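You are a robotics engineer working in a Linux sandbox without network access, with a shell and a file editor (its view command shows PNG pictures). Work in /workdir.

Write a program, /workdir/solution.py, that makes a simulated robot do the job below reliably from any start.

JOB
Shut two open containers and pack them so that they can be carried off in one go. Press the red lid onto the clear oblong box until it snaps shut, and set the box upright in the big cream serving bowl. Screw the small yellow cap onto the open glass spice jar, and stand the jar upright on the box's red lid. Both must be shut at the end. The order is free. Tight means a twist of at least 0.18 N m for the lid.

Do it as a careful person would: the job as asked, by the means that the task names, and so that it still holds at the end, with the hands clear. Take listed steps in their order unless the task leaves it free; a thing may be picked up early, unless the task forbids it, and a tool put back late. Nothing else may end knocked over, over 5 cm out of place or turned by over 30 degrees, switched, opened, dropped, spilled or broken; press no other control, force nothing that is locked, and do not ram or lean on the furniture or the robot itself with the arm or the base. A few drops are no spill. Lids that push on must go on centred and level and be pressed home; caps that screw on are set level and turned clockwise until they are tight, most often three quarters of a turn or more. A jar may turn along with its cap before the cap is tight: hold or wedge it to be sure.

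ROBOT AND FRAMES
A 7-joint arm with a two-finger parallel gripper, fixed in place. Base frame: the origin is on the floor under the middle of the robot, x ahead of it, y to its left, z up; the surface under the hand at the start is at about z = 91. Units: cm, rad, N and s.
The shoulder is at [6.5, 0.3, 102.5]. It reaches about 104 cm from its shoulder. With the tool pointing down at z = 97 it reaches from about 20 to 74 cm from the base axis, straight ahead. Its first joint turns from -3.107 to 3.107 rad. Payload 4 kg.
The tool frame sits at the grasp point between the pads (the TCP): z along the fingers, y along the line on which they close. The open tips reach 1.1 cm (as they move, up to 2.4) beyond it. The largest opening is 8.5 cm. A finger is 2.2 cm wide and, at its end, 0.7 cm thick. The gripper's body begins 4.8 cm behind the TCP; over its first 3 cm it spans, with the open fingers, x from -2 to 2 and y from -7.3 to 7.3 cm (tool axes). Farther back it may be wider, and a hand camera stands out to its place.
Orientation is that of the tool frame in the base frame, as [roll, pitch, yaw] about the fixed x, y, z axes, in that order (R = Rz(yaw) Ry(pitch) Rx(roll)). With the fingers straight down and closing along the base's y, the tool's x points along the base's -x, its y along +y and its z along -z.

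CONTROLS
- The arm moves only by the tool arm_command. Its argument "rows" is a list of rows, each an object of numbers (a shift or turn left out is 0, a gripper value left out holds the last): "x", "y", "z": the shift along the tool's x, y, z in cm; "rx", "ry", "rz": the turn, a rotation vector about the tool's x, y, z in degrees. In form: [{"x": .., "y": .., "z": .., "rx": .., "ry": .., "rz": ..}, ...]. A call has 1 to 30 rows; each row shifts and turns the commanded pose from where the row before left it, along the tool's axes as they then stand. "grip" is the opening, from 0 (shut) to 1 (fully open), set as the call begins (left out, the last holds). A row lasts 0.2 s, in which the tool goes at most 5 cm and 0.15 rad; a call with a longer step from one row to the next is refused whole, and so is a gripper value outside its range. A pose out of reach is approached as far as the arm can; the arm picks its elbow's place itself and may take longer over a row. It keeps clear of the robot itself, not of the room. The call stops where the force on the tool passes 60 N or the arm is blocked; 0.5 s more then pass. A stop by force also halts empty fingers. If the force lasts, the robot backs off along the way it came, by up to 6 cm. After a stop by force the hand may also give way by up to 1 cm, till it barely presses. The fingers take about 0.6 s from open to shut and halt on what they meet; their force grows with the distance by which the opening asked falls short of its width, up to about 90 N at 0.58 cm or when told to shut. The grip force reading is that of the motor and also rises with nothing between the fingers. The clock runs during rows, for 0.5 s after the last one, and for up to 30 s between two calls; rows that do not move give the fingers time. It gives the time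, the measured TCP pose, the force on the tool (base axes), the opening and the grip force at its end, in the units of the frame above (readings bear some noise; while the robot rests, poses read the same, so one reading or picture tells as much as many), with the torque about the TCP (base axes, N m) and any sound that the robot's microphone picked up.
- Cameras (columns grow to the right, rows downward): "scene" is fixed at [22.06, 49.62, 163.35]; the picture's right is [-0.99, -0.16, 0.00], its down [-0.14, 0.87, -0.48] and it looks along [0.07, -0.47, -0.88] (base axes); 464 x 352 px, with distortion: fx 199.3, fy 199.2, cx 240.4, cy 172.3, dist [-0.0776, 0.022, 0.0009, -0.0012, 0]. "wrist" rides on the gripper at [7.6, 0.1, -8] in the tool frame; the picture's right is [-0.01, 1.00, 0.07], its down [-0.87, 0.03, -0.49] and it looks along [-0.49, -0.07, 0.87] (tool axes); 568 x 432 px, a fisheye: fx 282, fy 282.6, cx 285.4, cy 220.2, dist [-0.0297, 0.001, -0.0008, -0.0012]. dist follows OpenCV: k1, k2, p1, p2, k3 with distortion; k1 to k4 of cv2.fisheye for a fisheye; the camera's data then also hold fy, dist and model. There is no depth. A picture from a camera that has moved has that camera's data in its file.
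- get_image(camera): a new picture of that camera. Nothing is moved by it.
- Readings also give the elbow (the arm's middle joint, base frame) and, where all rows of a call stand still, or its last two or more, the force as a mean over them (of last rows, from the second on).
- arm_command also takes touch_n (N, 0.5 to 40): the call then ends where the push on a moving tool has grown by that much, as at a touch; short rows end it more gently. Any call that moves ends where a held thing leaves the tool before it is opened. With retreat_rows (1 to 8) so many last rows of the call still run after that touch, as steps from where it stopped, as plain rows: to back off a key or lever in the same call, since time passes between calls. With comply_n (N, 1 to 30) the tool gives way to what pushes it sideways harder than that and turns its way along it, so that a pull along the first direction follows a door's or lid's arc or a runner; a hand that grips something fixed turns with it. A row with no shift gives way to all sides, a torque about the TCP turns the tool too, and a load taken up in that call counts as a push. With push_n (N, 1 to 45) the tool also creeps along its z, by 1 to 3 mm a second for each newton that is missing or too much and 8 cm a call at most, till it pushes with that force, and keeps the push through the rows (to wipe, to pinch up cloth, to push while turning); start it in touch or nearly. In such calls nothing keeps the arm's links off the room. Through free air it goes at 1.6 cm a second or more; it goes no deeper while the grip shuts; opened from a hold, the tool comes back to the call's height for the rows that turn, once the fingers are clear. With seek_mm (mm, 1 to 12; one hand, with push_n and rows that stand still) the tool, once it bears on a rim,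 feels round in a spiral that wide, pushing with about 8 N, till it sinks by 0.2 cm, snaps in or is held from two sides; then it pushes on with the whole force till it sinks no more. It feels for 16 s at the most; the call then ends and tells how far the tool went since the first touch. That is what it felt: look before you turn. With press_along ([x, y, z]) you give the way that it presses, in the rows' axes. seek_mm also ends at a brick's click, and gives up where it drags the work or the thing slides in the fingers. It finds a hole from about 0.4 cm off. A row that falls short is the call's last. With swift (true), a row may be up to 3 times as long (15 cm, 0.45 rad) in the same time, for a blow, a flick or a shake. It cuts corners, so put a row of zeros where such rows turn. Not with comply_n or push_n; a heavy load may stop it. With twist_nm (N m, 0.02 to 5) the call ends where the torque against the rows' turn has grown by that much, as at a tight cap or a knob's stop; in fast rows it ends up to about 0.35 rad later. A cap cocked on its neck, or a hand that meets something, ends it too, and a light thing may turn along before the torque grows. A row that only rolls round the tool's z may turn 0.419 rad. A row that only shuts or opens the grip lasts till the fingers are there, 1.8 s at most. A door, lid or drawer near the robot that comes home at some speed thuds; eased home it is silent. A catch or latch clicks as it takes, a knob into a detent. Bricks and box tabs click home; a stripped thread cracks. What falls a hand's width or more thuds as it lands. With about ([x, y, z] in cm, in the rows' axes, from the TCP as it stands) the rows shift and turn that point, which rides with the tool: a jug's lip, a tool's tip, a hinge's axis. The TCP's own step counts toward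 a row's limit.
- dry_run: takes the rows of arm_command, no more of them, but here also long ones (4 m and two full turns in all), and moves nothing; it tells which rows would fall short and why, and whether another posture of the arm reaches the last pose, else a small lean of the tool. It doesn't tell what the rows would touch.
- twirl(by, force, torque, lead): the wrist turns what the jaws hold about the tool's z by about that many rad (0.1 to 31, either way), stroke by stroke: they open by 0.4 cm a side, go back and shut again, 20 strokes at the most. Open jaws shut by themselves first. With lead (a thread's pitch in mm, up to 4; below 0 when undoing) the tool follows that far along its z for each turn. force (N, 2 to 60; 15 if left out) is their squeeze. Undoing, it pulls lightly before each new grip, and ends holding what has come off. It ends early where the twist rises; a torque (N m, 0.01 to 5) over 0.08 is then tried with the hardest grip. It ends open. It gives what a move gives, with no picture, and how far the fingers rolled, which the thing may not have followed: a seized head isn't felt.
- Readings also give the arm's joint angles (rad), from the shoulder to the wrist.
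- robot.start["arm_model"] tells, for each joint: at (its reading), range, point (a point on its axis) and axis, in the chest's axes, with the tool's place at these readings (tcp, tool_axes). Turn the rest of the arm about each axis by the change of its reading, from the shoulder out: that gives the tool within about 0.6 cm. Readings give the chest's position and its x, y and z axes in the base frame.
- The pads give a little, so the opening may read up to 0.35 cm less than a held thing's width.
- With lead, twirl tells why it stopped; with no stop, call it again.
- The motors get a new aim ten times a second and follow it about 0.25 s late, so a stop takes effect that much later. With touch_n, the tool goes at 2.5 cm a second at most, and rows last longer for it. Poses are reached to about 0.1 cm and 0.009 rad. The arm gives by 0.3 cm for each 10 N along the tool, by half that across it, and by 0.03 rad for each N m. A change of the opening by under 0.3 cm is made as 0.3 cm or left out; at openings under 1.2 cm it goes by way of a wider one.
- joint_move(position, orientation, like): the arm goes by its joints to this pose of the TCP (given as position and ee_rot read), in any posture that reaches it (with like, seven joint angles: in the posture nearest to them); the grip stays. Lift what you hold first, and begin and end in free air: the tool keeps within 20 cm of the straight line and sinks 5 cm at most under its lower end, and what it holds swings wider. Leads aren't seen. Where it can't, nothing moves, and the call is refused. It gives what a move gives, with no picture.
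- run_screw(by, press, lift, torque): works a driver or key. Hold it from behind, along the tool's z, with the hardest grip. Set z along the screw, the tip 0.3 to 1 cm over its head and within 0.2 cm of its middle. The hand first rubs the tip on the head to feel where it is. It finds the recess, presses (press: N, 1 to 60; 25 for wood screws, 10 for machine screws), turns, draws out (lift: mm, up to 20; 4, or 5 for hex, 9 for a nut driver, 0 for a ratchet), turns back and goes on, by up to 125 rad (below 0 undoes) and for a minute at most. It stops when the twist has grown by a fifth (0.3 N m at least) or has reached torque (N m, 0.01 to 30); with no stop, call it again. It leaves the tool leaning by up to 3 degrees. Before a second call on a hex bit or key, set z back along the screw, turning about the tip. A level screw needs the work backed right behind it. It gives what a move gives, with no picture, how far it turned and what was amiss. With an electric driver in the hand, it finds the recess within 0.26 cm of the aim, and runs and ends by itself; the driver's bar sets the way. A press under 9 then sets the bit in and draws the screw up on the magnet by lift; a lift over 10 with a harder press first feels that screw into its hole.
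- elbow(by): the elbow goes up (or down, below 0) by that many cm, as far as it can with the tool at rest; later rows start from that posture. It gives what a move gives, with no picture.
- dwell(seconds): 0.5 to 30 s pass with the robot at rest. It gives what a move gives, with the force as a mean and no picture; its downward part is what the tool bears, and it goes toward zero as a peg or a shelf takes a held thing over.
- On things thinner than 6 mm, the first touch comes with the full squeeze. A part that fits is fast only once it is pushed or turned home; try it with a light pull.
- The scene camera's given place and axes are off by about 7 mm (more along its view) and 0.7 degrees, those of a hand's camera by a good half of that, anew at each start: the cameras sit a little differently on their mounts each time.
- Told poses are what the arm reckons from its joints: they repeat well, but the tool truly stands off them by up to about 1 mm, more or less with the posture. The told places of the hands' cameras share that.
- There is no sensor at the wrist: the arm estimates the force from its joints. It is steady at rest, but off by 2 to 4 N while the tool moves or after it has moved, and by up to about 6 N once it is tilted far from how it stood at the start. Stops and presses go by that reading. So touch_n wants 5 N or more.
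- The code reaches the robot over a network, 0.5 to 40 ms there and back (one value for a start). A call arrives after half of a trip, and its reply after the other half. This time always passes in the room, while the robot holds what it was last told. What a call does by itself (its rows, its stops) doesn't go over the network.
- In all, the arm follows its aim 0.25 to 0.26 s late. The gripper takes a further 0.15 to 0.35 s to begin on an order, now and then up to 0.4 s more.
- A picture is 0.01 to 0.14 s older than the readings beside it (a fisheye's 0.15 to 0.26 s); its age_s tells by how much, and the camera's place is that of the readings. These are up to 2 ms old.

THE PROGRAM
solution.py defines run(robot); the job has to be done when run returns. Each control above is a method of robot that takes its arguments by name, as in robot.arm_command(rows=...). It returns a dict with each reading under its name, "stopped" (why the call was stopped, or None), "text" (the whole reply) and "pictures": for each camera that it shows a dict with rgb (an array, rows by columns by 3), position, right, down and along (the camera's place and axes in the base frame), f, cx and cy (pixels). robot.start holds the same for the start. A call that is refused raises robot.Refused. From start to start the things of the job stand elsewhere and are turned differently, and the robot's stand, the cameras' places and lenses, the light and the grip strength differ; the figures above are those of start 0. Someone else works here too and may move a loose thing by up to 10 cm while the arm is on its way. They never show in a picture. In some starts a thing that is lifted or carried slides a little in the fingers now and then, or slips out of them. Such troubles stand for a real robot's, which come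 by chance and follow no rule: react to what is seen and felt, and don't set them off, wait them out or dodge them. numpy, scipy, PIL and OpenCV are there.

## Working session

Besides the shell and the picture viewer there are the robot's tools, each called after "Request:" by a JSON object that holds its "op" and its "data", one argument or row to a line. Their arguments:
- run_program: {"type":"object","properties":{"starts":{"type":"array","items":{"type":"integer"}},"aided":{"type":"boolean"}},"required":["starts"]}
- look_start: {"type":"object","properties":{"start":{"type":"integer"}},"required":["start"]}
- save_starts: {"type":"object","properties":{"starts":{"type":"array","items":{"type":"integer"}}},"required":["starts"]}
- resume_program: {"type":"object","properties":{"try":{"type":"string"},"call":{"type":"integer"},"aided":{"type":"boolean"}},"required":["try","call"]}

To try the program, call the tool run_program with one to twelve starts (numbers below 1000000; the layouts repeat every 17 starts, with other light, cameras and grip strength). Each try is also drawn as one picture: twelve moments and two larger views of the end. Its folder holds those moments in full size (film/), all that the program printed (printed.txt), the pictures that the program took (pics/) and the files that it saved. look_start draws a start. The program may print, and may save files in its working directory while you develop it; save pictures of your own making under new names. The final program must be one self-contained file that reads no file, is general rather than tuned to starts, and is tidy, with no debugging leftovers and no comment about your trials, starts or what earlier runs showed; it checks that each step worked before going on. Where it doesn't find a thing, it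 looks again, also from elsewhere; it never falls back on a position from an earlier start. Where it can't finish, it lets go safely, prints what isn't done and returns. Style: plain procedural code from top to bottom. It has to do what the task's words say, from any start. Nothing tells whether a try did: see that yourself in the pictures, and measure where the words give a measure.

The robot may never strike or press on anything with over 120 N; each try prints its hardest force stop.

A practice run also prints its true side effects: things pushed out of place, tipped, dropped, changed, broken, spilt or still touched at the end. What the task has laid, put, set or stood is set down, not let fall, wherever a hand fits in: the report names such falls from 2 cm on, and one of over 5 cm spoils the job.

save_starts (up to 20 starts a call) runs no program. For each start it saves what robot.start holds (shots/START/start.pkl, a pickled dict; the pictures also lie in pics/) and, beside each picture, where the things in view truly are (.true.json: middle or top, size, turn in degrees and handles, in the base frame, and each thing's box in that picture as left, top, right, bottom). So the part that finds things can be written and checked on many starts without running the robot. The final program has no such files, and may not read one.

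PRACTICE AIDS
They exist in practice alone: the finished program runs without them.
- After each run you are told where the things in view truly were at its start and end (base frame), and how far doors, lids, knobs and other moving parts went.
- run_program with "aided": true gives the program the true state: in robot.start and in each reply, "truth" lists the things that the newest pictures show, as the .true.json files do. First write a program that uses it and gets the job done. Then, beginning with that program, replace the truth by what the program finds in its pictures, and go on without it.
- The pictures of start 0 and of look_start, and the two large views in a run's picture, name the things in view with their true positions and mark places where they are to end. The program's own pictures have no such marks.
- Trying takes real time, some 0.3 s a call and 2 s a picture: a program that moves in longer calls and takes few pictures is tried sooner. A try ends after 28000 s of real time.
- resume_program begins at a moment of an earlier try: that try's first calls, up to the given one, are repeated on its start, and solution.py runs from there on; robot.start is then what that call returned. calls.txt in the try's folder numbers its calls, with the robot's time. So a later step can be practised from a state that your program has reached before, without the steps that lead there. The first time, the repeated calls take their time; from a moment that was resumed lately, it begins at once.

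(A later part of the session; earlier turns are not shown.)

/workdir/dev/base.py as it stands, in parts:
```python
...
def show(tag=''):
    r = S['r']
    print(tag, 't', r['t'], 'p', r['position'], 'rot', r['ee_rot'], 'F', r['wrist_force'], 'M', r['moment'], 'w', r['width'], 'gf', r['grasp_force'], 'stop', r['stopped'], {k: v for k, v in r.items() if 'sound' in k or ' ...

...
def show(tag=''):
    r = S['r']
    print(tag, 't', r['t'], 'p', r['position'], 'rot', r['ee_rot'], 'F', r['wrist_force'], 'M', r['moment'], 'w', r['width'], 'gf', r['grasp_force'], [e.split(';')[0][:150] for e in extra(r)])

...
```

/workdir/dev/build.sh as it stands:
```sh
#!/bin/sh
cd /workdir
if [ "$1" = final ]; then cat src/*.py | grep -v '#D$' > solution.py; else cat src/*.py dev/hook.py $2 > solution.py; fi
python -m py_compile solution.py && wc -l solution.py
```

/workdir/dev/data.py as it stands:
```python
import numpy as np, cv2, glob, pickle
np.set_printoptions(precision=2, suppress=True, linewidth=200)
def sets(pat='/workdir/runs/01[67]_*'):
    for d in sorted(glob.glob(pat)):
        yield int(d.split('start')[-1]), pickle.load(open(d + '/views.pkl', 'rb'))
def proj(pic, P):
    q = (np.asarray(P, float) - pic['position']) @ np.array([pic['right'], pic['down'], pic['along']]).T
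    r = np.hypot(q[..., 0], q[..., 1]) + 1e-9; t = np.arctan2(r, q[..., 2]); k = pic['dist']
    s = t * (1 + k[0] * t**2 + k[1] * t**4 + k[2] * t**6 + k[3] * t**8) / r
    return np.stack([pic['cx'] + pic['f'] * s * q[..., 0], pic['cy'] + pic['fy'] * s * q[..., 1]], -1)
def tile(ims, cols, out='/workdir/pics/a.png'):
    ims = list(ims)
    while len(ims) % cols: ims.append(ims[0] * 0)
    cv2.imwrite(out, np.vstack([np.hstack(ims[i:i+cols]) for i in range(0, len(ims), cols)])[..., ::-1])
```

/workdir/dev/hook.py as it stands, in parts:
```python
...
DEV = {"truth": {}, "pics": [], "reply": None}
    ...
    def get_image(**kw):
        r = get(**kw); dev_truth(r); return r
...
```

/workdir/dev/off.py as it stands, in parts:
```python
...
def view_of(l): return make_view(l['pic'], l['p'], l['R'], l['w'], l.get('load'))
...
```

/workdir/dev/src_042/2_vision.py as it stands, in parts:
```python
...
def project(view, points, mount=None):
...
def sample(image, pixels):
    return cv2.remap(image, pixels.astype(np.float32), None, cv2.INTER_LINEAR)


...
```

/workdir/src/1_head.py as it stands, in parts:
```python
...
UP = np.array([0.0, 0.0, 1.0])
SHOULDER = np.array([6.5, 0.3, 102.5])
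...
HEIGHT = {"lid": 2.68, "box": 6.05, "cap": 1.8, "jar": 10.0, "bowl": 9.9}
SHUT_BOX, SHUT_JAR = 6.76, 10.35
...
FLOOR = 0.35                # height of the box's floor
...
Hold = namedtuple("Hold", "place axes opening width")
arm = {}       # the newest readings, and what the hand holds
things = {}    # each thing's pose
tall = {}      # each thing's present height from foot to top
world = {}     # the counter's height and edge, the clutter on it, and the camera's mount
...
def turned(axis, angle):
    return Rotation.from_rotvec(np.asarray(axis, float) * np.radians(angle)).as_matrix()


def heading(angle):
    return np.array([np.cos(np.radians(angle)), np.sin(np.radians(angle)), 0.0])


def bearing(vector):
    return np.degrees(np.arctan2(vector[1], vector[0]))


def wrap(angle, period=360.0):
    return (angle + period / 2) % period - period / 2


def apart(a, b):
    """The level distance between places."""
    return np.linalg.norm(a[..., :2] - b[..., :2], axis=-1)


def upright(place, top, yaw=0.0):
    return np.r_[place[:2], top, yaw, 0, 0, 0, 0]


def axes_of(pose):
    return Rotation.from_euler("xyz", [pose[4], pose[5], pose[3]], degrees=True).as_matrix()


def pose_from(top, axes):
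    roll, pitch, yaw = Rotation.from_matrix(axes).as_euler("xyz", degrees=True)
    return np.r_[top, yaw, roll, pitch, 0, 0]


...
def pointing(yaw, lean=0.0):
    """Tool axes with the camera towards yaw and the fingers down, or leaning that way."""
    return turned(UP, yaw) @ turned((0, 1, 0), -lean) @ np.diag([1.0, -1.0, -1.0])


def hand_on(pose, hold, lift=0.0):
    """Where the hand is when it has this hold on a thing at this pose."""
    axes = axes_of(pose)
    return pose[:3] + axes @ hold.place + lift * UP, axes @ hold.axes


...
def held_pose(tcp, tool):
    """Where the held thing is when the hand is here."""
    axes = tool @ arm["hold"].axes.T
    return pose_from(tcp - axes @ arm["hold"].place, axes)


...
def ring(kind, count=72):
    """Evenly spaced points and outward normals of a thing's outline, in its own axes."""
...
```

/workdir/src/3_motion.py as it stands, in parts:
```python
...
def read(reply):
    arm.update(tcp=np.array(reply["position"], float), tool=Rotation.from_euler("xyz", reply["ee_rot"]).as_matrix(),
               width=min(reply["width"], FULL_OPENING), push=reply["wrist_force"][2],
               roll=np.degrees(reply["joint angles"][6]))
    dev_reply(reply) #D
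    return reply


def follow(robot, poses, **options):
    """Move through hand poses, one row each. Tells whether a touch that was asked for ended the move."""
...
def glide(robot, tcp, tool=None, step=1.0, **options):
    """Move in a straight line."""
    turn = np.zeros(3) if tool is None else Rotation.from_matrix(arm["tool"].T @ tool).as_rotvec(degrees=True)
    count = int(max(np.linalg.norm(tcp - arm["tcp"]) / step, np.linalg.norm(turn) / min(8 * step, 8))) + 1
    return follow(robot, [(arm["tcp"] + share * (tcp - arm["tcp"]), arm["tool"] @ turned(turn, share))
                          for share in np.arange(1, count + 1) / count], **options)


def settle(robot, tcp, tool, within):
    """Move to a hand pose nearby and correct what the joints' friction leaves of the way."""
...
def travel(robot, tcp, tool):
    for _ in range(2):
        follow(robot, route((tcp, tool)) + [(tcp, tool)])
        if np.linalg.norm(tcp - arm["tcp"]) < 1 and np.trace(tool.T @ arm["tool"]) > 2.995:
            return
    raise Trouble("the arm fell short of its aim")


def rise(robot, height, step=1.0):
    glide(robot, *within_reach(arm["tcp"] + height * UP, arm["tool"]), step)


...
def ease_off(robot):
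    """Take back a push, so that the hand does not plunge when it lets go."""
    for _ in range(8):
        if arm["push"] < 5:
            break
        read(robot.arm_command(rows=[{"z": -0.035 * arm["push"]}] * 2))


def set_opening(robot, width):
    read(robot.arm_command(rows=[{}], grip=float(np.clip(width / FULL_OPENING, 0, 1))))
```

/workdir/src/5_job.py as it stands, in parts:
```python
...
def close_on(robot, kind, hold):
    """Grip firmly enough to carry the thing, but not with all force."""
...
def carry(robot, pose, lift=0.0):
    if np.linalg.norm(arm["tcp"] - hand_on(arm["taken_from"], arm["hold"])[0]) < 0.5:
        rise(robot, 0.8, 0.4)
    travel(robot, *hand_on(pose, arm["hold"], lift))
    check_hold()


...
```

```bash
cd /workdir && cat dev/x8.py; for s in 10 5 4; do grep "touch cap\|released" runs/045_start$s/log.txt | cut -c1-150 | head -8; done; grep "touch cap" runs/044_start3/log.txt | cut -c1-100
```

```text
def dev_run(robot):
    arm.update(held=None); tall.update(HEIGHT)
    world.update(counter=91.0, mount=np.zeros(6), clutter=np.zeros((0, 3)))
    read(robot.start)
    T = DEV["truth"]
    rel = lambda: int(wrap(T["cap"]["yaw"] - T["jar"]["yaw"]))
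    if robot.start["t"] < 1:
        take_stock(robot)
        if spot_cost("jar", things["jar"][None, :3])[0] > 2: make_handy(robot, "jar")
        locate(robot, "cap")
        lay_cap(robot)
        yaws = free_sweep()
        for k in range(int(np.ceil(400 / (yaws[0] - yaws[-1])))):
            wind_back(robot, yaws[0])
            read(robot.arm_command(rows=[{"rz": 10.0}] * (len(yaws) - 1), push_n=35 if k else 18))
        ease_off(robot)
        rise(robot, 7.5, 1)
        place = np.array(T["box"]["centre"])
        follow(robot, swing((arm["tcp"], arm["tool"]), (np.r_[place[:2], arm["tcp"][2]], pointing(0)), 2))
        glide(robot, arm["tcp"] - 6.6 * UP)
        print("RES in box at t", DEV["reply"]["t"], rel(), file=DEV["out"])
    arm["held"] = "cap"
    robot.get_image(camera="wrist")
    z = arm["tcp"][2]
    for name, lean, push, goal in (("air", 6, 0, (0, 0.3)), ("flat", 0, 55, (0, 0)), ("drag", 6, 55, (0, -1.0)), ("wall", 6, 55, (0, 2.6)), ("corner", 6, 55, (2.2, 2.2)), ("air", 6, 0, (0, 0.3))):
        yaw = wrap(T["box"]["yaw"], 180); box = np.array(T["box"]["centre"]); y0 = T["box"]["yaw"]
        h, d = heading(yaw), heading(yaw - 90)
        start = np.r_[box[:2], z] + (3.0 * h if name == "corner" else 0.95 * h)
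        ease_off(robot); glide(robot, np.r_[arm["tcp"][:2], z])
        lyaw = yaw + 45 * (name == "corner")
        follow(robot, swing((arm["tcp"], arm["tool"]), (start, leaning(lyaw, lean, 60 - 45 * (name == "corner"))), 1))
        if push:
            read(robot.arm_command(rows=[{}] * 10, push_n=45, press_along=(-UP @ arm["tool"]).tolist()))
            for _ in range(3): read(robot.arm_command(rows=[{"z": 0.02 * (push - arm["push"])}] * 2))
        M, F = [], []
        for k in range(12):
            step = (goal[0] * h + goal[1] * d) * (0.17 if k < 4 else 0.04) / 2 @ arm["tool"]
            r = read(robot.arm_command(rows=[dict(x=step[0], y=step[1], z=step[2], rz=5.0)] * 2))
            M.append(-np.array(r["moment"]) @ arm["tool"][:, 2]); F.append(np.array(r["wrist_force"]) @ np.c_[h, d, UP])
            if r["stopped"]: print("RES", r["stopped"], file=DEV["out"]); break
        print("RES", name, "M %.2f" % np.mean(M[4:]), np.array(M[1::2]), "F", np.mean(F[4:], axis=0).round(0), "rel", rel(), "tilt", T["jar"]["tilt"], "jar", ((np.array(T["jar"]["centre"]) - T["box"]["centre"]) @ np.c_[h, d]), "box", (np.array(T["box"]["centre"]) - box) @ np.c_[h, d], T["box"]["yaw"] - y0, T["box"]["tilt"], file=DEV["out"])
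    DEV["log"].truncate(0)
  released t 141.4 [50.12 -4.41 13.42] F [2.9, -1.5, 0.0] Mz -0.23 w 7.55 q7 30 ('jar', [50.1, -4.4, 95.6], 64.0, 0) 
  released t 178.6 [50.01 -4.45 13.87] F [3.6, -0.2, -0.5] Mz -0.13 w 6.0 q7 2 ('jar', [50.2, -4.4, 95.6], 64.0, 0) ('cap', [50.2, -4.4, 100.4], -101.
  touch cap 10.65 t 199.3 [50.19 -4.41 12.99] F [1.9, 0.7, 3.5] Mz -0.12 w 0.0 q7 0 ('jar', [50.2, -4.4, 95.6], 64.0, 0) ('cap', [50.2, -4.4, 100.4], 
  released t 250.7 [50.17 -4.43 14.56] F [2.7, -0.5, 0.4] Mz -0.16 w 6.08 q7 -105 ('jar', [50.0, -4.5, 95.6], -107.0, 0) ('cap', [50.0, -4.5, 100.1], 
  touch cap 10.39 t 267.5 [50.19 -4.39 12.73] F [2.5, 0.4, 2.3] Mz -0.08 w 0.0 q7 -5 ('jar', [50.0, -4.5, 95.6], -107.0, 0) ('cap', [50.0, -4.5, 100.1
  touch cap 10.40 t 298.3 [50.06 -4.49 12.74] F [1.3, -0.1, 0.9] Mz -0.17 w 0.0 q7 5 ('jar', [50.0, -4.5, 95.6], -107.0, 0) ('cap', [50.0, -4.5, 100.1
  released t 419.4 [ 65.66 -11.84  14.17] F [2.5, -1.3, -0.4] Mz 0.01 w 6.05 q7 36 ('box', [64.5, -11.9, 93.6], 172.0, 0) ('jar', [65.5, -11.9, 96.0],
  released t 493.0 [ 47.03 -14.5   13.91] F [2.0, 1.8, -0.4] Mz -0.22 w 7.49 q7 6 ('jar', [49.0, -15.0, 95.6], 173.0, 0) ('cap', [49.0, -15.0, 100.1],
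  released t 132.0 [ 57.96 -14.16  13.31] F [1.9, 0.1, 0.6] Mz -0.19 w 7.53 q7 -82 ('jar', [59.1, -18.1, 96.8], 19.0, 0) ('cap', [53.9, -9.4, 92.7], -
  released t 176.2 [ 58.97 -18.11  13.46] F [0.2, 1.7, -1.8] Mz -0.14 w 7.48 q7 99 ('jar', [59.0, -18.0, 96.8], 19.0, 0) 
  released t 222.8 [ 58.93 -18.09  14.17] F [0.5, 2.5, 1.1] Mz -0.29 w 6.05 q7 2 ('jar', [58.9, -18.1, 96.8], 19.0, 0) ('cap', [58.9, -18.1, 101.5], -
  touch cap 10.72 t 244.4 [ 59.02 -18.11  13.06] F [-0.6, 2.1, 3.8] Mz -0.13 w 0.0 q7 2 ('jar', [58.9, -18.1, 96.8], 19.0, 0) ('cap', [58.9, -18.1, 10
  released t 296.4 [ 58.88 -17.98  14.08] F [-0.2, 0.1, -0.6] Mz -0.22 w 5.96 q7 -101 ('jar', [58.9, -17.8, 96.8], -152.0, 0) ('cap', [58.9, -17.8, 10
  touch cap 10.43 t 310.4 [ 58.98 -17.89  12.77] F [-1.2, 1.1, 4.4] Mz -0.1 w 0.0 q7 -4 ('jar', [58.9, -17.8, 96.8], -152.0, 0) ('cap', [58.9, -17.8, 
  touch cap 10.42 t 342.0 [ 58.95 -17.77  12.76] F [0.2, 2.0, 2.8] Mz -0.04 w 0.0 q7 5 ('jar', [58.9, -17.8, 96.8], -152.0, 0) ('cap', [58.9, -17.8, 1
  released t 478.8 [56.08  5.48 15.04] F [0.7, 0.0, -0.7] Mz 0.01 w 6.05 q7 -29 ('box', [55.0, 4.7, 94.8], -150.0, 0) ('jar', [55.5, 6.3, 97.2], -160.
  released t 130.6 [ 54.97 -20.11  13.34] F [-0.5, -1.5, 0.1] Mz -0.04 w 7.57 q7 66 ('jar', [59.0, -19.1, 95.8], 15.0, 0) ('cap', [50.8, -14.1, 91.7],
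  released t 179.0 [ 58.93 -19.08  13.32] F [0.1, -1.2, -1.1] Mz -0.12 w 7.51 q7 51 ('jar', [59.0, -19.1, 95.8], 15.0, 0) 
  released t 223.4 [ 58.96 -19.02  14.13] F [1.2, -1.7, -0.5] Mz -0.08 w 6.03 q7 8 ('jar', [59.0, -19.1, 95.8], 15.0, 0) ('cap', [59.0, -19.1, 100.5],
  touch cap 10.65 t 247.7 [ 58.97 -18.98  12.99] F [0.7, -1.5, 0.9] Mz -0.01 w 0.0 q7 7 ('jar', [58.9, -19.1, 95.8], 15.0, 0) ('cap', [58.9, -19.1, 10
  released t 298.4 [ 59.01 -18.97  13.32] F [-0.2, 0.2, -0.4] Mz -0.12 w 6.03 q7 -98 ('jar', [59.0, -18.9, 95.8], -152.0, 0) ('cap', [59.0, -18.9, 100
  touch cap 10.35 t 310.7 [ 59.05 -19.    12.69] F [-1.0, -0.9, -0.9] Mz 0.18 w 0.0 q7 -1 ('jar', [59.0, -18.9, 95.8], -152.0, 0) ('cap', [59.0, -18.9
  touch cap 10.37 t 341.2 [ 59.03 -18.85  12.71] F [-1.1, -2.2, 2.0] Mz 0.05 w 0.0 q7 6 ('jar', [59.0, -18.9, 95.8], -152.0, 0) ('cap', [59.0, -18.9, 
  touch cap 10.68 t 241.8 [62.25  5.77 13.02] F [0.3, -0.7, 1.5] Mz 0.08 w 0.0 q7 -2 ('jar', [62.2, 
  touch cap 10.37 t 305.4 [62.14  5.9  12.71] F [0.0, 0.2, 1.8] Mz 0.08 w 0.0 q7 -2 ('jar', [62.2, 6
  touch cap 10.38 t 336.4 [62.29  5.95 12.72] F [-0.1, 1.2, 1.6] Mz 0.11 w 0.0 q7 7 ('jar', [62.3, 6
```

```bash
cd /workdir && cat > dev/x9.py <<'E'

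def dev_init(robot):
    arm.update(held=None); tall.update(HEIGHT)
    world.update(counter=91.0, mount=np.zeros(6), clutter=np.zeros((0, 3)), edge=(0, 30), twist=0.0)
    read(robot.start)
    robot.get_image(camera="scene"); robot.get_image(camera="wrist")
    T = DEV["truth"]
    world["counter"] = T["jar"]["foot_top_z"][0]
    return T

def true_pose(k):
    t = DEV["truth"][k]
    return upright(np.array(t["centre"]), t["foot_top_z"][1], t["yaw"])

def propped(box, yaw, lean, lift):
    axes = turned(UP, yaw) @ turned((0, 1, 0), lean)
    foot = np.r_[box[:2], world["counter"] + FLOOR + lift + 2.12 * np.sin(np.radians(lean))] - 0.05 * lean * heading(yaw)
    return pose_from(foot + SHUT_JAR * axes[:, 2], axes)

def dev_run(robot):
    T = dev_init(robot)
    out = lambda *a: print(*a, file=DEV["out"])
    tall["cap"] = SHUT_JAR
    rise(robot, 8)
    if "box" not in T: robot.get_image(camera="wrist")
    things["cap"], things["box"] = true_pose("cap"), true_pose("box")
    things["cap"][2] = world["counter"] + SHUT_JAR
    rel0 = int(wrap(T["cap"]["yaw"] - T["jar"]["yaw"]))
    LAM = 30
    tool = pointing(0, LAM)
    hold = Hold(-0.9 * UP - 1.55 * tool[:, 2], tool, 6.0, 3.85)
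    out_ = bearing(things["box"][:3] - SHOULDER)
    yaw = out_ + wrap(things["box"][3] + 90 - out_, 180)
    things["cap"][3] = bearing(things["cap"][:3] - SHOULDER)
    set_opening(robot, 6)
    tcp, tl = hand_on(things["cap"], hold)
    travel(robot, tcp - 3 * tl[:, 2], tl); settle(robot, tcp, tl, 0.08)
    close_on(robot, "cap", hold); set_opening(robot, 0)
    box = things["box"]
    carry(robot, propped(box, yaw, 0, 7.0))
    glide(robot, *hand_on(propped(box, yaw, 0, 0.8), hold))
    follow(robot, [hand_on(propped(box, yaw, lean, 0.8), hold) for lean in np.linspace(0, 39, 14)])
    robot.get_image(camera="wrist")
    d = heading(yaw); h = heading(yaw + 90)
    for push in (0, 30, 45):
        pose = propped(box, yaw, 39, 0.8 if not push else 0.3); a = axes_of(pose)[:, 2]
        glide(robot, *hand_on(pose_from(propped(box, yaw, 39, 0.8)[:3], axes_of(pose) @ turned(UP, 18)), hold), 0.5)
        if push: read(robot.arm_command(rows=[{}] * 10, push_n=push, press_along=(-UP @ arm["tool"]).tolist()))
        M, F, MM = [], [], []
        for k in range(12):
            rx, ry, rz = (-1.5 * hold.axes.T @ UP).tolist()
            r = read(robot.arm_command(rows=[dict(rx=rx, ry=ry, rz=rz)] * 2, about=((-0.9 * UP - hold.place) @ hold.axes).tolist()))
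            c = held_pose(arm["tcp"], arm["tool"])[:3]
            m = np.array(r["moment"]) + np.cross(arm["tcp"] - c, r["wrist_force"]) / 100
            M.append(m @ a); MM.append(m @ np.c_[d, h, UP]); F.append(np.array(r["wrist_force"]) @ np.c_[d, h, UP])
            if r["stopped"]: out(r["stopped"]); break
        out("push", push, "M %.2f" % np.mean(M[2:]), np.array(M), "F", np.mean(F[2:], axis=0).round(0), "MM", np.mean(MM[2:], axis=0), np.std(MM[2:], axis=0), "w", arm["width"], "tilt", T["jar"]["tilt"], "cap", (np.array(T["cap"]["centre"]) - held_pose(arm["tcp"], arm["tool"])[:3] + 0.9 * a) @ np.c_[d, h, UP], "jar", ((np.array(T["jar"]["centre"]) - T["box"]["centre"]) @ np.c_[d, h, UP]), "box", (np.array(T["box"]["centre"]) - box[:3]) @ np.c_[d, h], T["box"]["yaw"] - box[3], T["box"]["tilt"])
        ease_off(robot); rise(robot, 0.6)
    DEV["log"].truncate(0)
E
dev/build.sh dev dev/x9.py; grep " 298.3 s" runs/045_start10/calls.txt; grep " 342.0 s" runs/045_start5/calls.txt; grep " 341.2 s" runs/045_start4/calls.txt;  grep " 336.4 s" runs/044_start3/calls.txt
```

```text
1443 solution.py
144 298.3 s arm_command
168 342.0 s arm_command
163 341.2 s arm_command
161 336.4 s arm_command
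```

Request:
{"op": "resume_program", "data": {
  "try": "045_start10",
  "call": 144,
  "aided": true
}}

```text
start 10: the program ran to its end; ended at 376 s after 63 calls; force stops 0; side effects: cumin jar tipped; cumin jar/cap is still touched; picture: runs/046_start10/film.png
truly, at the start (base frame, cm): food box middle [64.8, -10.9, 93.6], turned 175.0 degrees; serving bowl top [58.4, -37.2, 91.4], turned -97.0 degrees; cumin jar middle [50.2, -4.4, 95.6], turned 64.0 degrees; lid middle [53.7, 17.7, 92.4], turned -64.0 degrees; lid middle [48.6, -18.3, 91.5], turned -56.0 degrees; serving bowl middle [58.4, -37.2, 95.6], turned -97.0 degrees
truly, at the end (base frame, cm): food box middle [65.1, -11.7, 93.6], turned 166.0 degrees; serving bowl top [58.4, -37.2, 91.4], turned -97.0 degrees; cumin jar middle [63.5, -12.4, 96.8], turned 152.0 degrees; lid middle [53.7, 17.7, 92.4], turned -64.0 degrees; lid middle [63.3, -15.1, 100.3], turned 67.0 degrees; salt shaker middle [73.4, -0.5, 95.0], turned -121.0 degrees; pepper mill head middle [65.3, 7.3, 104.9], turned to 0.0 degrees (shut 0.0, open 360.0); serving bowl middle [58.4, -37.2, 95.6], turned -97.0 degrees; pepper mill middle [65.3, 7.3, 96.6], turned -73.0 degrees; peeled avocado half middle [86.0, -29.9, 92.5]; peeled avocado half middle [81.9, -36.2, 92.5]; peeled avocado half middle [86.7, -33.8, 94.6]; citrus press lever middle [94.4, -20.5, 103.6], turned to -0.0 degrees (shut 143.0, open 0.0); avocado chunk middle [86.1, -38.1, 93.3]; peeled avocado half middle [92.3, -30.6, 92.5]; clear food tub middle [88.8, -36.4, 94.2], turned -95.0 degrees
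truly, parts that move: pepper mill head turns from 0 (shut) to 360 (open) degrees: 0 at the start, 0 to 0 on the way, 0 at the end; citrus press lever turns from 143 (shut) to 0 (open) degrees: -0 at the start, -0 to -0 on the way, -0 at the end
push 0 M -0.22 [-0.25 -0.2  -0.25 -0.22 -0.33 -0.13 -0.19 -0.32 -0.22 -0.18 -0.25 -0.14] F [ 0.  2. -1.] MM [-0.27 -0.07 -0.07] [0.1  0.16 0.07] w 3.87 tilt 39 cap [ 0.11 -0.   -0.03] jar [ 1.21 -0.09  3.3 ] box [0.1  0.01] 0.0 0
push 30 M 0.10 [ 0.21  0.21  0.18 -0.1  -0.05 -0.16 -0.01  0.18  0.39  0.34  0.1   0.09] F [ 2.  4. 28.] MM [-0.02 -0.07  0.14] [0.16 0.17 0.14] w 3.87 tilt 38 cap [0.08 0.03 0.04] jar [0.97 0.39 2.3 ] box [0.39 0.13] -1.0 4
push 45 M 0.23 [ 0.18  0.28  0.5   0.43  0.15  0.23  0.09 -0.07 -0.14  0.24  0.49  0.42] F [ 1.  5. 42.] MM [0.   0.24 0.29] [0.19 0.17 0.24] w 3.87 tilt 39 cap [ 0.05 -0.02 -0.01] jar [0.98 0.29 2.4 ] box [0.26 0.42] -7.0 3

end t 375.6 pictures 0 cpu 1
```

```bash
cd /workdir; python - <<'E'
s=open('dev/x9.py').read()
i=s.index("    for push in (0, 30, 45):")
s=s[:i]+'''    about = ((-0.9 * UP - hold.place) @ hold.axes).tolist()
    def rel():
        follow(robot, [hand_on(propped(box, yaw, lean, 0.8), hold) for lean in np.linspace(39, 0, 14)])
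        v = int(wrap(T["cap"]["yaw"] - T["jar"]["yaw"])) - rel0
        follow(robot, [hand_on(propped(box, yaw, lean, 0.8), hold) for lean in np.linspace(0, 39, 14)])
        return v
    for push, sign, nm in ((0, 1, 0.1), (0, 1, 0.15), (0, 1, 0.2), (12, 1, 0.15), (25, 1, 0.25), (30, 1, 0.35), (45, 1, 0.5), (12, -1, 0.5), (25, -1, 0.5)):
        pose = propped(box, yaw, 39, 0.8); a = axes_of(pose)[:, 2]
        glide(robot, *hand_on(pose_from(pose[:3], axes_of(pose) @ turned(UP, 18 * sign)), hold), 0.5)
        if push: read(robot.arm_command(rows=[{}] * 10, push_n=push, press_along=(-UP @ arm["tool"]).tolist()))
        rx, ry, rz = (-1.2 * sign * hold.axes.T @ UP).tolist()
        m0 = np.array(DEV["reply"]["moment"]) @ a
        r = read(robot.arm_command(rows=[dict(rx=rx, ry=ry, rz=rz)] * 30, about=about, twist_nm=nm))
        msg = ("push", push, sign, nm, "M %.2f -> %.2f" % (m0, np.array(r["moment"]) @ a), "F", r["wrist_force"], (r["stopped"] or "")[:90], r.get("heard"), "box", T["box"]["yaw"] - box[3], T["box"]["tilt"])
        ease_off(robot); rise(robot, 0.6)
        glide(robot, *hand_on(pose, hold), 0.5)
        out(*msg, "REL", rel())
    DEV["log"].truncate(0)
'''
open('dev/x10.py','w').write(s)
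E
dev/build.sh dev dev/x10.py
```

```text
1446 solution.py
```

Request:
{"op": "resume_program", "data": {
  "try": "045_start10",
  "call": 144,
  "aided": true
}}

```text
start 10: the program ran to its end; ended at 463 s after 77 calls; force stops 0; side effects: cumin jar tipped; cumin jar/cap is still touched; picture: runs/047_start10/film.png
truly, at the start (base frame, cm): food box middle [64.8, -10.9, 93.6], turned 175.0 degrees; serving bowl top [58.4, -37.2, 91.4], turned -97.0 degrees; cumin jar middle [50.2, -4.4, 95.6], turned 64.0 degrees; lid middle [53.7, 17.7, 92.4], turned -64.0 degrees; lid middle [48.6, -18.3, 91.5], turned -56.0 degrees; serving bowl middle [58.4, -37.2, 95.6], turned -97.0 degrees
truly, at the end (base frame, cm): food box middle [65.5, -11.5, 93.6], turned 160.0 degrees; serving bowl top [58.4, -37.2, 91.4], turned -97.0 degrees; cumin jar middle [64.7, -12.1, 96.9], turned 102.0 degrees; lid middle [53.7, 17.7, 92.4], turned -64.0 degrees; lid middle [64.4, -15.0, 100.4], turned 89.0 degrees; salt shaker middle [73.4, -0.5, 95.0], turned -121.0 degrees; pepper mill head middle [65.3, 7.3, 104.9], turned to 0.0 degrees (shut 0.0, open 360.0); pepper mill middle [65.3, 7.3, 96.6], turned -73.0 degrees; serving bowl middle [58.4, -37.2, 95.6], turned -97.0 degrees; peeled avocado half middle [86.0, -29.9, 92.5]; peeled avocado half middle [81.9, -36.2, 92.5]; peeled avocado half middle [86.7, -33.8, 94.6]; citrus press lever middle [94.4, -20.5, 103.6], turned to -0.0 degrees (shut 143.0, open 0.0); avocado chunk middle [86.1, -38.1, 93.3]; peeled avocado half middle [92.3, -30.6, 92.5]; clear food tub middle [88.8, -36.4, 94.2], turned -95.0 degrees
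truly, parts that move: pepper mill head turns from 0 (shut) to 360 (open) degrees: 0 at the start, 0 to 0 on the way, 0 at the end; citrus press lever turns from 143 (shut) to 0 (open) degrees: -0 at the start, -0 to -0 on the way, -0 at the end
push 0 1 0.1 M -0.27 -> -0.21 F [2.9, 0.3, -0.5] stopped in row 3: the torque grew by the amount asked; the commanded pose is now the measu None box 0.0 0 REL 1
push 0 1 0.15 M -0.20 -> -0.08 F [1.2, -0.1, -0.6] stopped in row 22: the torque grew by the amount asked; the commanded pose is now the meas None box 0.0 0 REL 1
push 0 1 0.2 M -0.33 -> -0.25 F [2.6, 0.4, -1.6] stopped in row 4: the torque grew by the amount asked; the commanded pose is now the measu None box 0.0 0 REL 0
push 12 1 0.15 M -0.20 -> -0.10 F [2.0, 0.3, 1.6] stopped in row 3: the torque grew by the amount asked; the commanded pose is now the measu None box 0.0 4 REL 1
push 25 1 0.25 M -0.29 -> -0.23 F [1.8, 0.2, 0.9] stopped in row 3: the torque grew by the amount asked; the commanded pose is now the measu None box -3.0 4 REL 1
push 30 1 0.35 M -0.27 -> -0.20 F [1.3, -0.4, 2.1] stopped in row 5: the torque grew by the amount asked; the commanded pose is now the measu None box -7.0 3 REL 0
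push 45 1 0.5 M -0.28 -> -0.18 F [1.2, -0.8, 1.5] stopped in row 6: the torque grew by the amount asked; the commanded pose is now the measu None box -11.0 3 REL 0
push 12 -1 0.5 M -0.21 -> -0.29 F [3.4, -1.0, 8.1]  None box -12.0 2 REL 35
push 25 -1 0.5 M -0.16 -> -0.23 F [-0.7, -0.5, 20.3]  None box -14.0 2 REL 66

end t 463.0 pictures 0 cpu 1
```

```bash
cd /workdir; tail -12 runs/045_start7/log.txt | cut -c1-200;  grep -B3 -A3 "lost sight" runs/045_start5/log.txt | cut -c1-200; tail -9 runs/045_start1/log.txt | cut -c1-200; cat dev/off.py; ls runs/045_start7/pics | tail -30 | head -12
```

```text
 #58 refine share 0.73 cap [ 57.07  -0.09 100.59] err [-0.03 -0.09  0.09  0.  ] [ 0.    0.   -0.03 -0.02] tilt 0
   choose cap [0.2, 0.0, 0.4]
 #59 refine share 0.91 cap [ 57.14  -0.11 100.59] err [ 0.04 -0.11  0.09  0.  ] [ 0.    0.   -0.04 -0.03] tilt 0
   gripped cap 4.29 4.29 15.8
 #60 refine share 1.00 lid [ 47.17 -36.11  99.71] err [-0.08  0.19  0.11  0.2 ] [-1.11 -1.35 -0.02 -0.1 ] tilt 1
  down t 667.5 [ 47.13 -35.88  15.14] F [-1.3, -0.5, 1.1] Mz 0.17 w 4.19 q7 -5 ('box', [47.1, -35.9, 95.6], -29.0, 1) ('jar', [47.1, -35.9, 104.0], -125.0, 2) ('lid', [47.2, -36.0, 98.6], 151.0, 1) ('
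  released t 671.1 [ 44.08 -32.74  22.65] F [0.4, -2.0, -1.5] Mz 0.2 w 7.49 q7 -7 ('box', [47.1, -35.9, 95.6], -29.0, 2) ('jar', [47.2, -35.7, 104.0], -125.0, 2) ('lid', [47.2, -35.9, 98.6], 151.0, 2)
   spot cap 0.39
TROUBLE lost sight of cap {'name': 'lid', 'centre': [47.3, -35.7, 108.5], 'size': [3.9, 3.9, 1.8], 'yaw': 85.0, 'tilt': 2, 'foot_top_z': [107.5, 109.4]}
   spot cap 0.3
TROUBLE lost sight of cap {'name': 'lid', 'centre': [47.3, -35.7, 108.5], 'size': [3.9, 3.9, 1.8], 'yaw': 85.0, 'tilt': 2, 'foot_top_z': [107.5, 109.4]}
TROUBLE gave up (dev)
  released t 478.8 [56.08  5.48 15.04] F [0.7, 0.0, -0.7] Mz 0.01 w 6.05 q7 -29 ('box', [55.0, 4.7, 94.8], -150.0, 0) ('jar', [55.5, 6.3, 97.2], -160.0, 0) ('cap', [55.5, 6.3, 101.6], 127.0, 0) 
   spot cap 0.86
 #38 refine share 0.53 cap [ 55.65   6.29 103.65] err [ 0.15 -0.01  1.15  0.  ] [ 0.    0.   -0.1   0.16] tilt 0
TROUBLE lost sight of cap {'name': 'lid', 'centre': [55.5, 6.3, 101.6], 'size': [3.9, 3.9, 1.8], 'yaw': 127.0, 'tilt': 0, 'foot_top_z': [100.7, 102.5]}
   spot cap 0.96
 #50 refine share 0.91 cap [ 55.52   6.29 102.27] err [ 0.02 -0.01 -0.23  0.  ] [0.   0.   0.06 0.03] tilt 0
   choose cap [1.2, 2.7, 5.4]
   gripped cap 4.24 4.24 24.6
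 #73 refine share 1.00 lid [ 48.67 -35.92 100.4 ] err [-0.06  0.11  0.1   0.21] [-0.47 -0.92 -0.02 -0.07] tilt 2
  down t 772.5 [ 48.65 -35.77  15.08] F [0.5, -1.6, -0.5] Mz 0.01 w 4.24 q7 2 ('box', [48.6, -35.8, 96.3], -46.0, 1) ('jar', [48.7, -35.7, 104.7], 156.0, 0) ('lid', [48.6, -35.9, 99.2], -46.0, 1) ('ca
  released t 776.1 [ 45.67 -32.69  22.53] F [-2.0, -0.6, -2.5] Mz 0.21 w 7.56 q7 -5 ('box', [48.6, -35.8, 96.3], -46.0, 2) ('jar', [48.9, -35.6, 104.6], 156.0, 2) ('lid', [48.7, -35.8, 99.2], -46.0, 2
   spot cap 0.06
TROUBLE lost sight of cap {'name': 'lid', 'centre': [49.1, -35.6, 109.1], 'size': [3.9, 3.9, 1.8], 'yaw': 5.0, 'tilt': 2, 'foot_top_z': [108.1, 110.0]}
   spot cap 0.39
TROUBLE lost sight of cap {'name': 'lid', 'centre': [49.1, -35.6, 109.1], 'size': [3.9, 3.9, 1.8], 'yaw': 5.0, 'tilt': 2, 'foot_top_z': [108.1, 110.0]}
TROUBLE gave up (dev)
"""offline harness: exec source, load surveys"""
import sys, os, glob, pickle, time; sys.path.insert(0, '/workdir/dev')
from data import tile
src = "".join(open(f).read() for f in sorted(glob.glob('/workdir/src/*.py')))
exec("\n".join(l for l in src.split("\n") if not l.endswith("#D")).split("def run(")[0])
np.set_printoptions(precision=2, suppress=True, linewidth=200)
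NAMES = {"food box": "box", "cumin jar": "jar", "serving bowl": "bowl"}
def truth_of(l):
    T = l['truth']
    return {NAMES.get(k, k): v for k, v in T.items()}
def view_of(l): return make_view(l['pic'], l['p'], l['R'], l['w'], l.get('load'))
def surveys(pats=('016', '017', '021', '024')):
    f = '/workdir/dev/cal2.pkl'
    cal = pickle.load(open(f, 'rb')) if os.path.exists(f) else {}
    for pat in pats:
        for d in sorted(glob.glob('/workdir/runs/%s*' % pat)):
            if not os.path.exists(d + '/views.pkl'): continue
            L = pickle.load(open(d + '/views.pkl', 'rb')); name = d.split('/')[-1].replace('start', '')
            arm.update(held=None); tall.update(HEIGHT); things.clear()
            world.update(counter=91.0, mount=np.zeros(6), clutter=np.zeros((0, 3)))
            V = [view_of(l) for l in L[:8]]
            if name not in cal:
                rough = {k: search(k, V, *AREA, 91 + HEIGHT[k])[0] for k in ("lid", "cap", "bowl")}
                slack = {k: np.maximum(SLACK[k], (0, 0, 2, 0, 0, 0, 0, 0)) for k in rough}
                cal[name] = fit(rough, slack, V, (1.5, 0.9, 0.5, 0.3), (0.4, 0.4, 0.4, 0.5, 0.5, 0.5))
                pickle.dump(cal, open(f, 'wb'))
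            found, mount, share = cal[name]
            things.update({k: v.copy() for k, v in found.items()}); world.update(mount=mount.copy(), counter=found["lid"][2] - HEIGHT["lid"])
            T = {}
            for l in L[:8]: T.update(truth_of(l))
            yield name, L, V, T
def tpose(T, k): return upright(np.array(T[k]['centre']), world['counter'] + HEIGHT[k], T[k]['yaw'])
382_wrist.json
382_wrist.png
389_wrist.json
389_wrist.png
391_wrist.json
391_wrist.png
395_wrist.json
395_wrist.png
397_wrist.json
397_wrist.png
399_wrist.json
399_wrist.png
```

```bash
cd /workdir && cat > dev/show.py <<'E'
import sys, pickle, numpy as np, cv2
out=[]
for a in sys.argv[2:]:
    d,ix=a.split(':'); L=pickle.load(open('/workdir/runs/%s/views.pkl'%d,'rb'))
    for i in ix.split(','):
        im=L[int(i)-1 if int(i)>0 else int(i)]['pic']['rgb'].copy(); cv2.putText(im,d+' #'+i,(5,15),0,.5,(255,255,0),1); out.append(im)
c=int(sys.argv[1])
while len(out)%c: out.append(out[0]*0)
cv2.imwrite('/workdir/dev/show.png',np.vstack([np.hstack(out[i:i+c]) for i in range(0,len(out),c)])[...,::-1])
E
python dev/show.py 3 045_start7:61,62 045_start1:74,75 045_start6:38,39
```

```text
(no output)
```

View /workdir/dev/show.png

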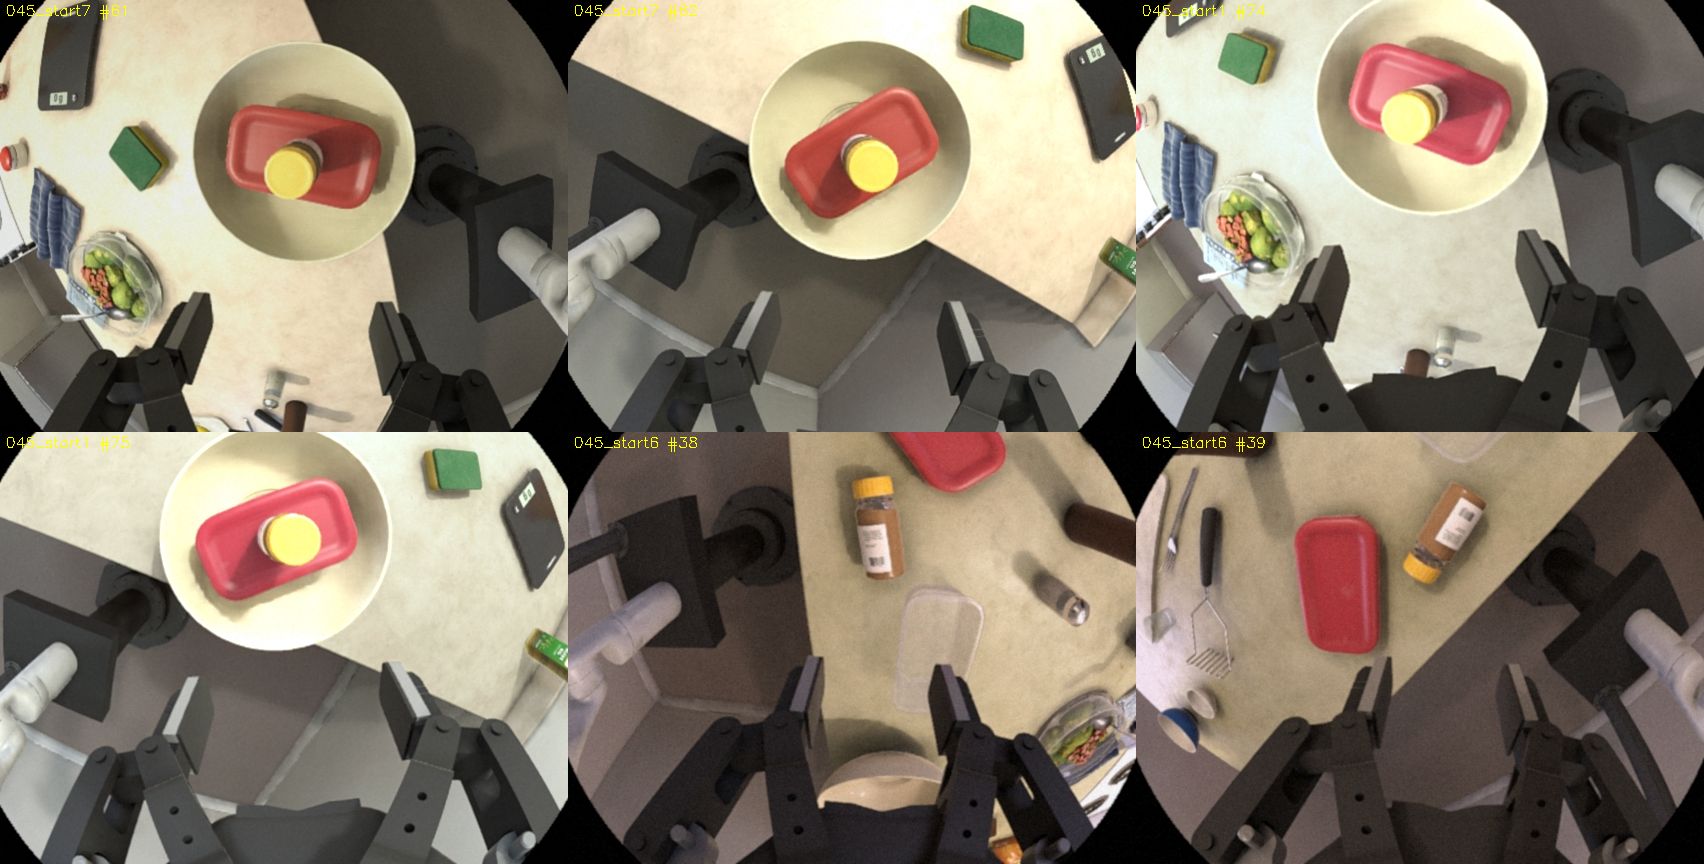

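```bash
cd /workdir && cp -r src dev/src_045 && cat > dev/t1.py <<'E'
exec(open('/workdir/dev/off.py').read())
for d in sorted(glob.glob('/workdir/runs/04[45]*'))+sorted(glob.glob('/workdir/runs/030*')):
    L=pickle.load(open(d+'/views.pkl','rb')); R=[]
    for i,l in enumerate(L):
        if 'look_at' not in l['stack'] or 'cap' not in l['truth']: continue
        t=l['truth']['cap']; c=np.r_[t['centre'][:2],t['foot_top_z'][1]]
        if apart(c,np.array(l['pic']['position']))>12: continue
        world['mount']=l['mount']; v=view_of(l)
        P=project(v,c+ring('cap',12)[0]*0.5)[None]
        R.append(np.r_[sample(v['yellow'],P).mean(), sample(v['warm'],P).mean(), sample(v['grey'],P).mean()-v['counter'].mean(), sample(l['pic']['rgb'],P)[0].mean(0), np.exp(v['counter'])-8])
    R=np.array(R); print(d[-11:],len(R),R[R[:,0].argmin()],R[R[:,0].argmax()][:6])
L=pickle.load(open('/workdir/runs/045_start6/views.pkl','rb')); l=L[37]; v=view_of(l)
for p in ((322,85),(326,110),(306,115),(305,55),(300,75),(380,20),(540,95),(285,100)):
    print(p,[round(float(v[k][p[1],p[0]]),2) for k in('yellow','warm')], round(float(v['grey'][p[1],p[0]]-v['counter'].mean()),2), l['pic']['rgb'][p[1],p[0]])
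E
python dev/t1.py
```

```text
/044_start0 18 [  0.67   0.06  -0.28 224.17 191.25  81.42 229.76 207.38 181.28] [  0.97   0.07  -0.37 189.08 155.58  47.25]
/044_start3 16 [  0.04   0.    -4.17  38.25  36.42  25.5  159.15 153.26 139.07] [  1.44   0.2   -0.39 218.67 171.67  30.42]
/045_start1 18 [  0.33  -0.    -0.01 254.33 254.33 164.58 232.39 233.05 206.04] [  0.87   0.05  -0.2  254.   239.    85.75]
045_start10 18 [  0.33   0.08   0.2  218.17 188.58  96.25 149.8  139.8  100.61] [  1.94   0.22  -0.46 194.67 145.42   8.08]
/045_start4 6 [  1.26   0.11  -0.47 241.25 221.17  46.67 235.42 242.72 201.04] [  1.32   0.13  -0.53 215.75 193.75  37.33]
/045_start5 22 [  0.98   0.12  -0.39 207.92 177.75  45.5  204.71 196.84 149.19] [  1.15   0.11  -0.41 189.   162.17  33.17]
/045_start6 12 [  0.49   0.14  -1.71 150.25 106.92  39.5  170.35 150.42 122.88] [  0.81   0.21  -0.14 234.17 167.08  56.08]
/045_start7 18 [  0.34  -0.04  -0.05 248.75 239.25 143.92 240.25 221.43 189.48] [  0.86   0.08  -0.31 254.42 221.58  76.25]
/045_start8 20 [  0.     0.    -5.03   0.     0.     0.   149.51 151.23 136.07] [  1.28   0.12  -0.24 190.92 168.17  35.83]
/045_start9 17 [  0.     0.    -4.97   0.     0.     0.   154.36 134.99 119.06] [  1.74   0.12  -0.53 195.08 149.33  15.58]
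/030_start0 4 [  0.9    0.07  -0.37 224.   183.25  60.67 228.21 201.93 177.63] [  0.94   0.08  -0.39 216.17 176.08  55.83]
/030_start1 2 [  0.84   0.07  -0.21 254.25 234.92  87.17 224.56 223.78 202.57] [  0.85   0.13  -0.18 254.25 220.5   79.17]
/030_start5 5 [  0.95   0.12  -0.37 208.67 178.42  47.33 204.83 197.01 149.24] [  1.13   0.15  -0.44 196.17 163.    34.58]
/030_start6 4 [  0.64   0.19  -0.6  199.83 142.92  53.42 170.62 150.62 123.24] [  0.75   0.22  -0.26 234.17 165.42  58.  ]
(322, 85) [0.18, 0.21] -0.33 [168 121  80]
(326, 110) [0.17, 0.22] -0.34 [167 119  81]
(306, 115) [-0.12, 0.01] 0.12 [212 187 174]
(305, 55) [0.76, 0.21] -0.18 [238 171  61]
(300, 75) [-0.07, 0.1] -0.58 [110  87  76]
(380, 20) [-0.22, 0.81] -0.5 [189  72  73]
(540, 95) [0.02, 0.31] -1.48 [50 31 24]
(285, 100) [0.08, 0.02] -0.8 [87 75 55]
```

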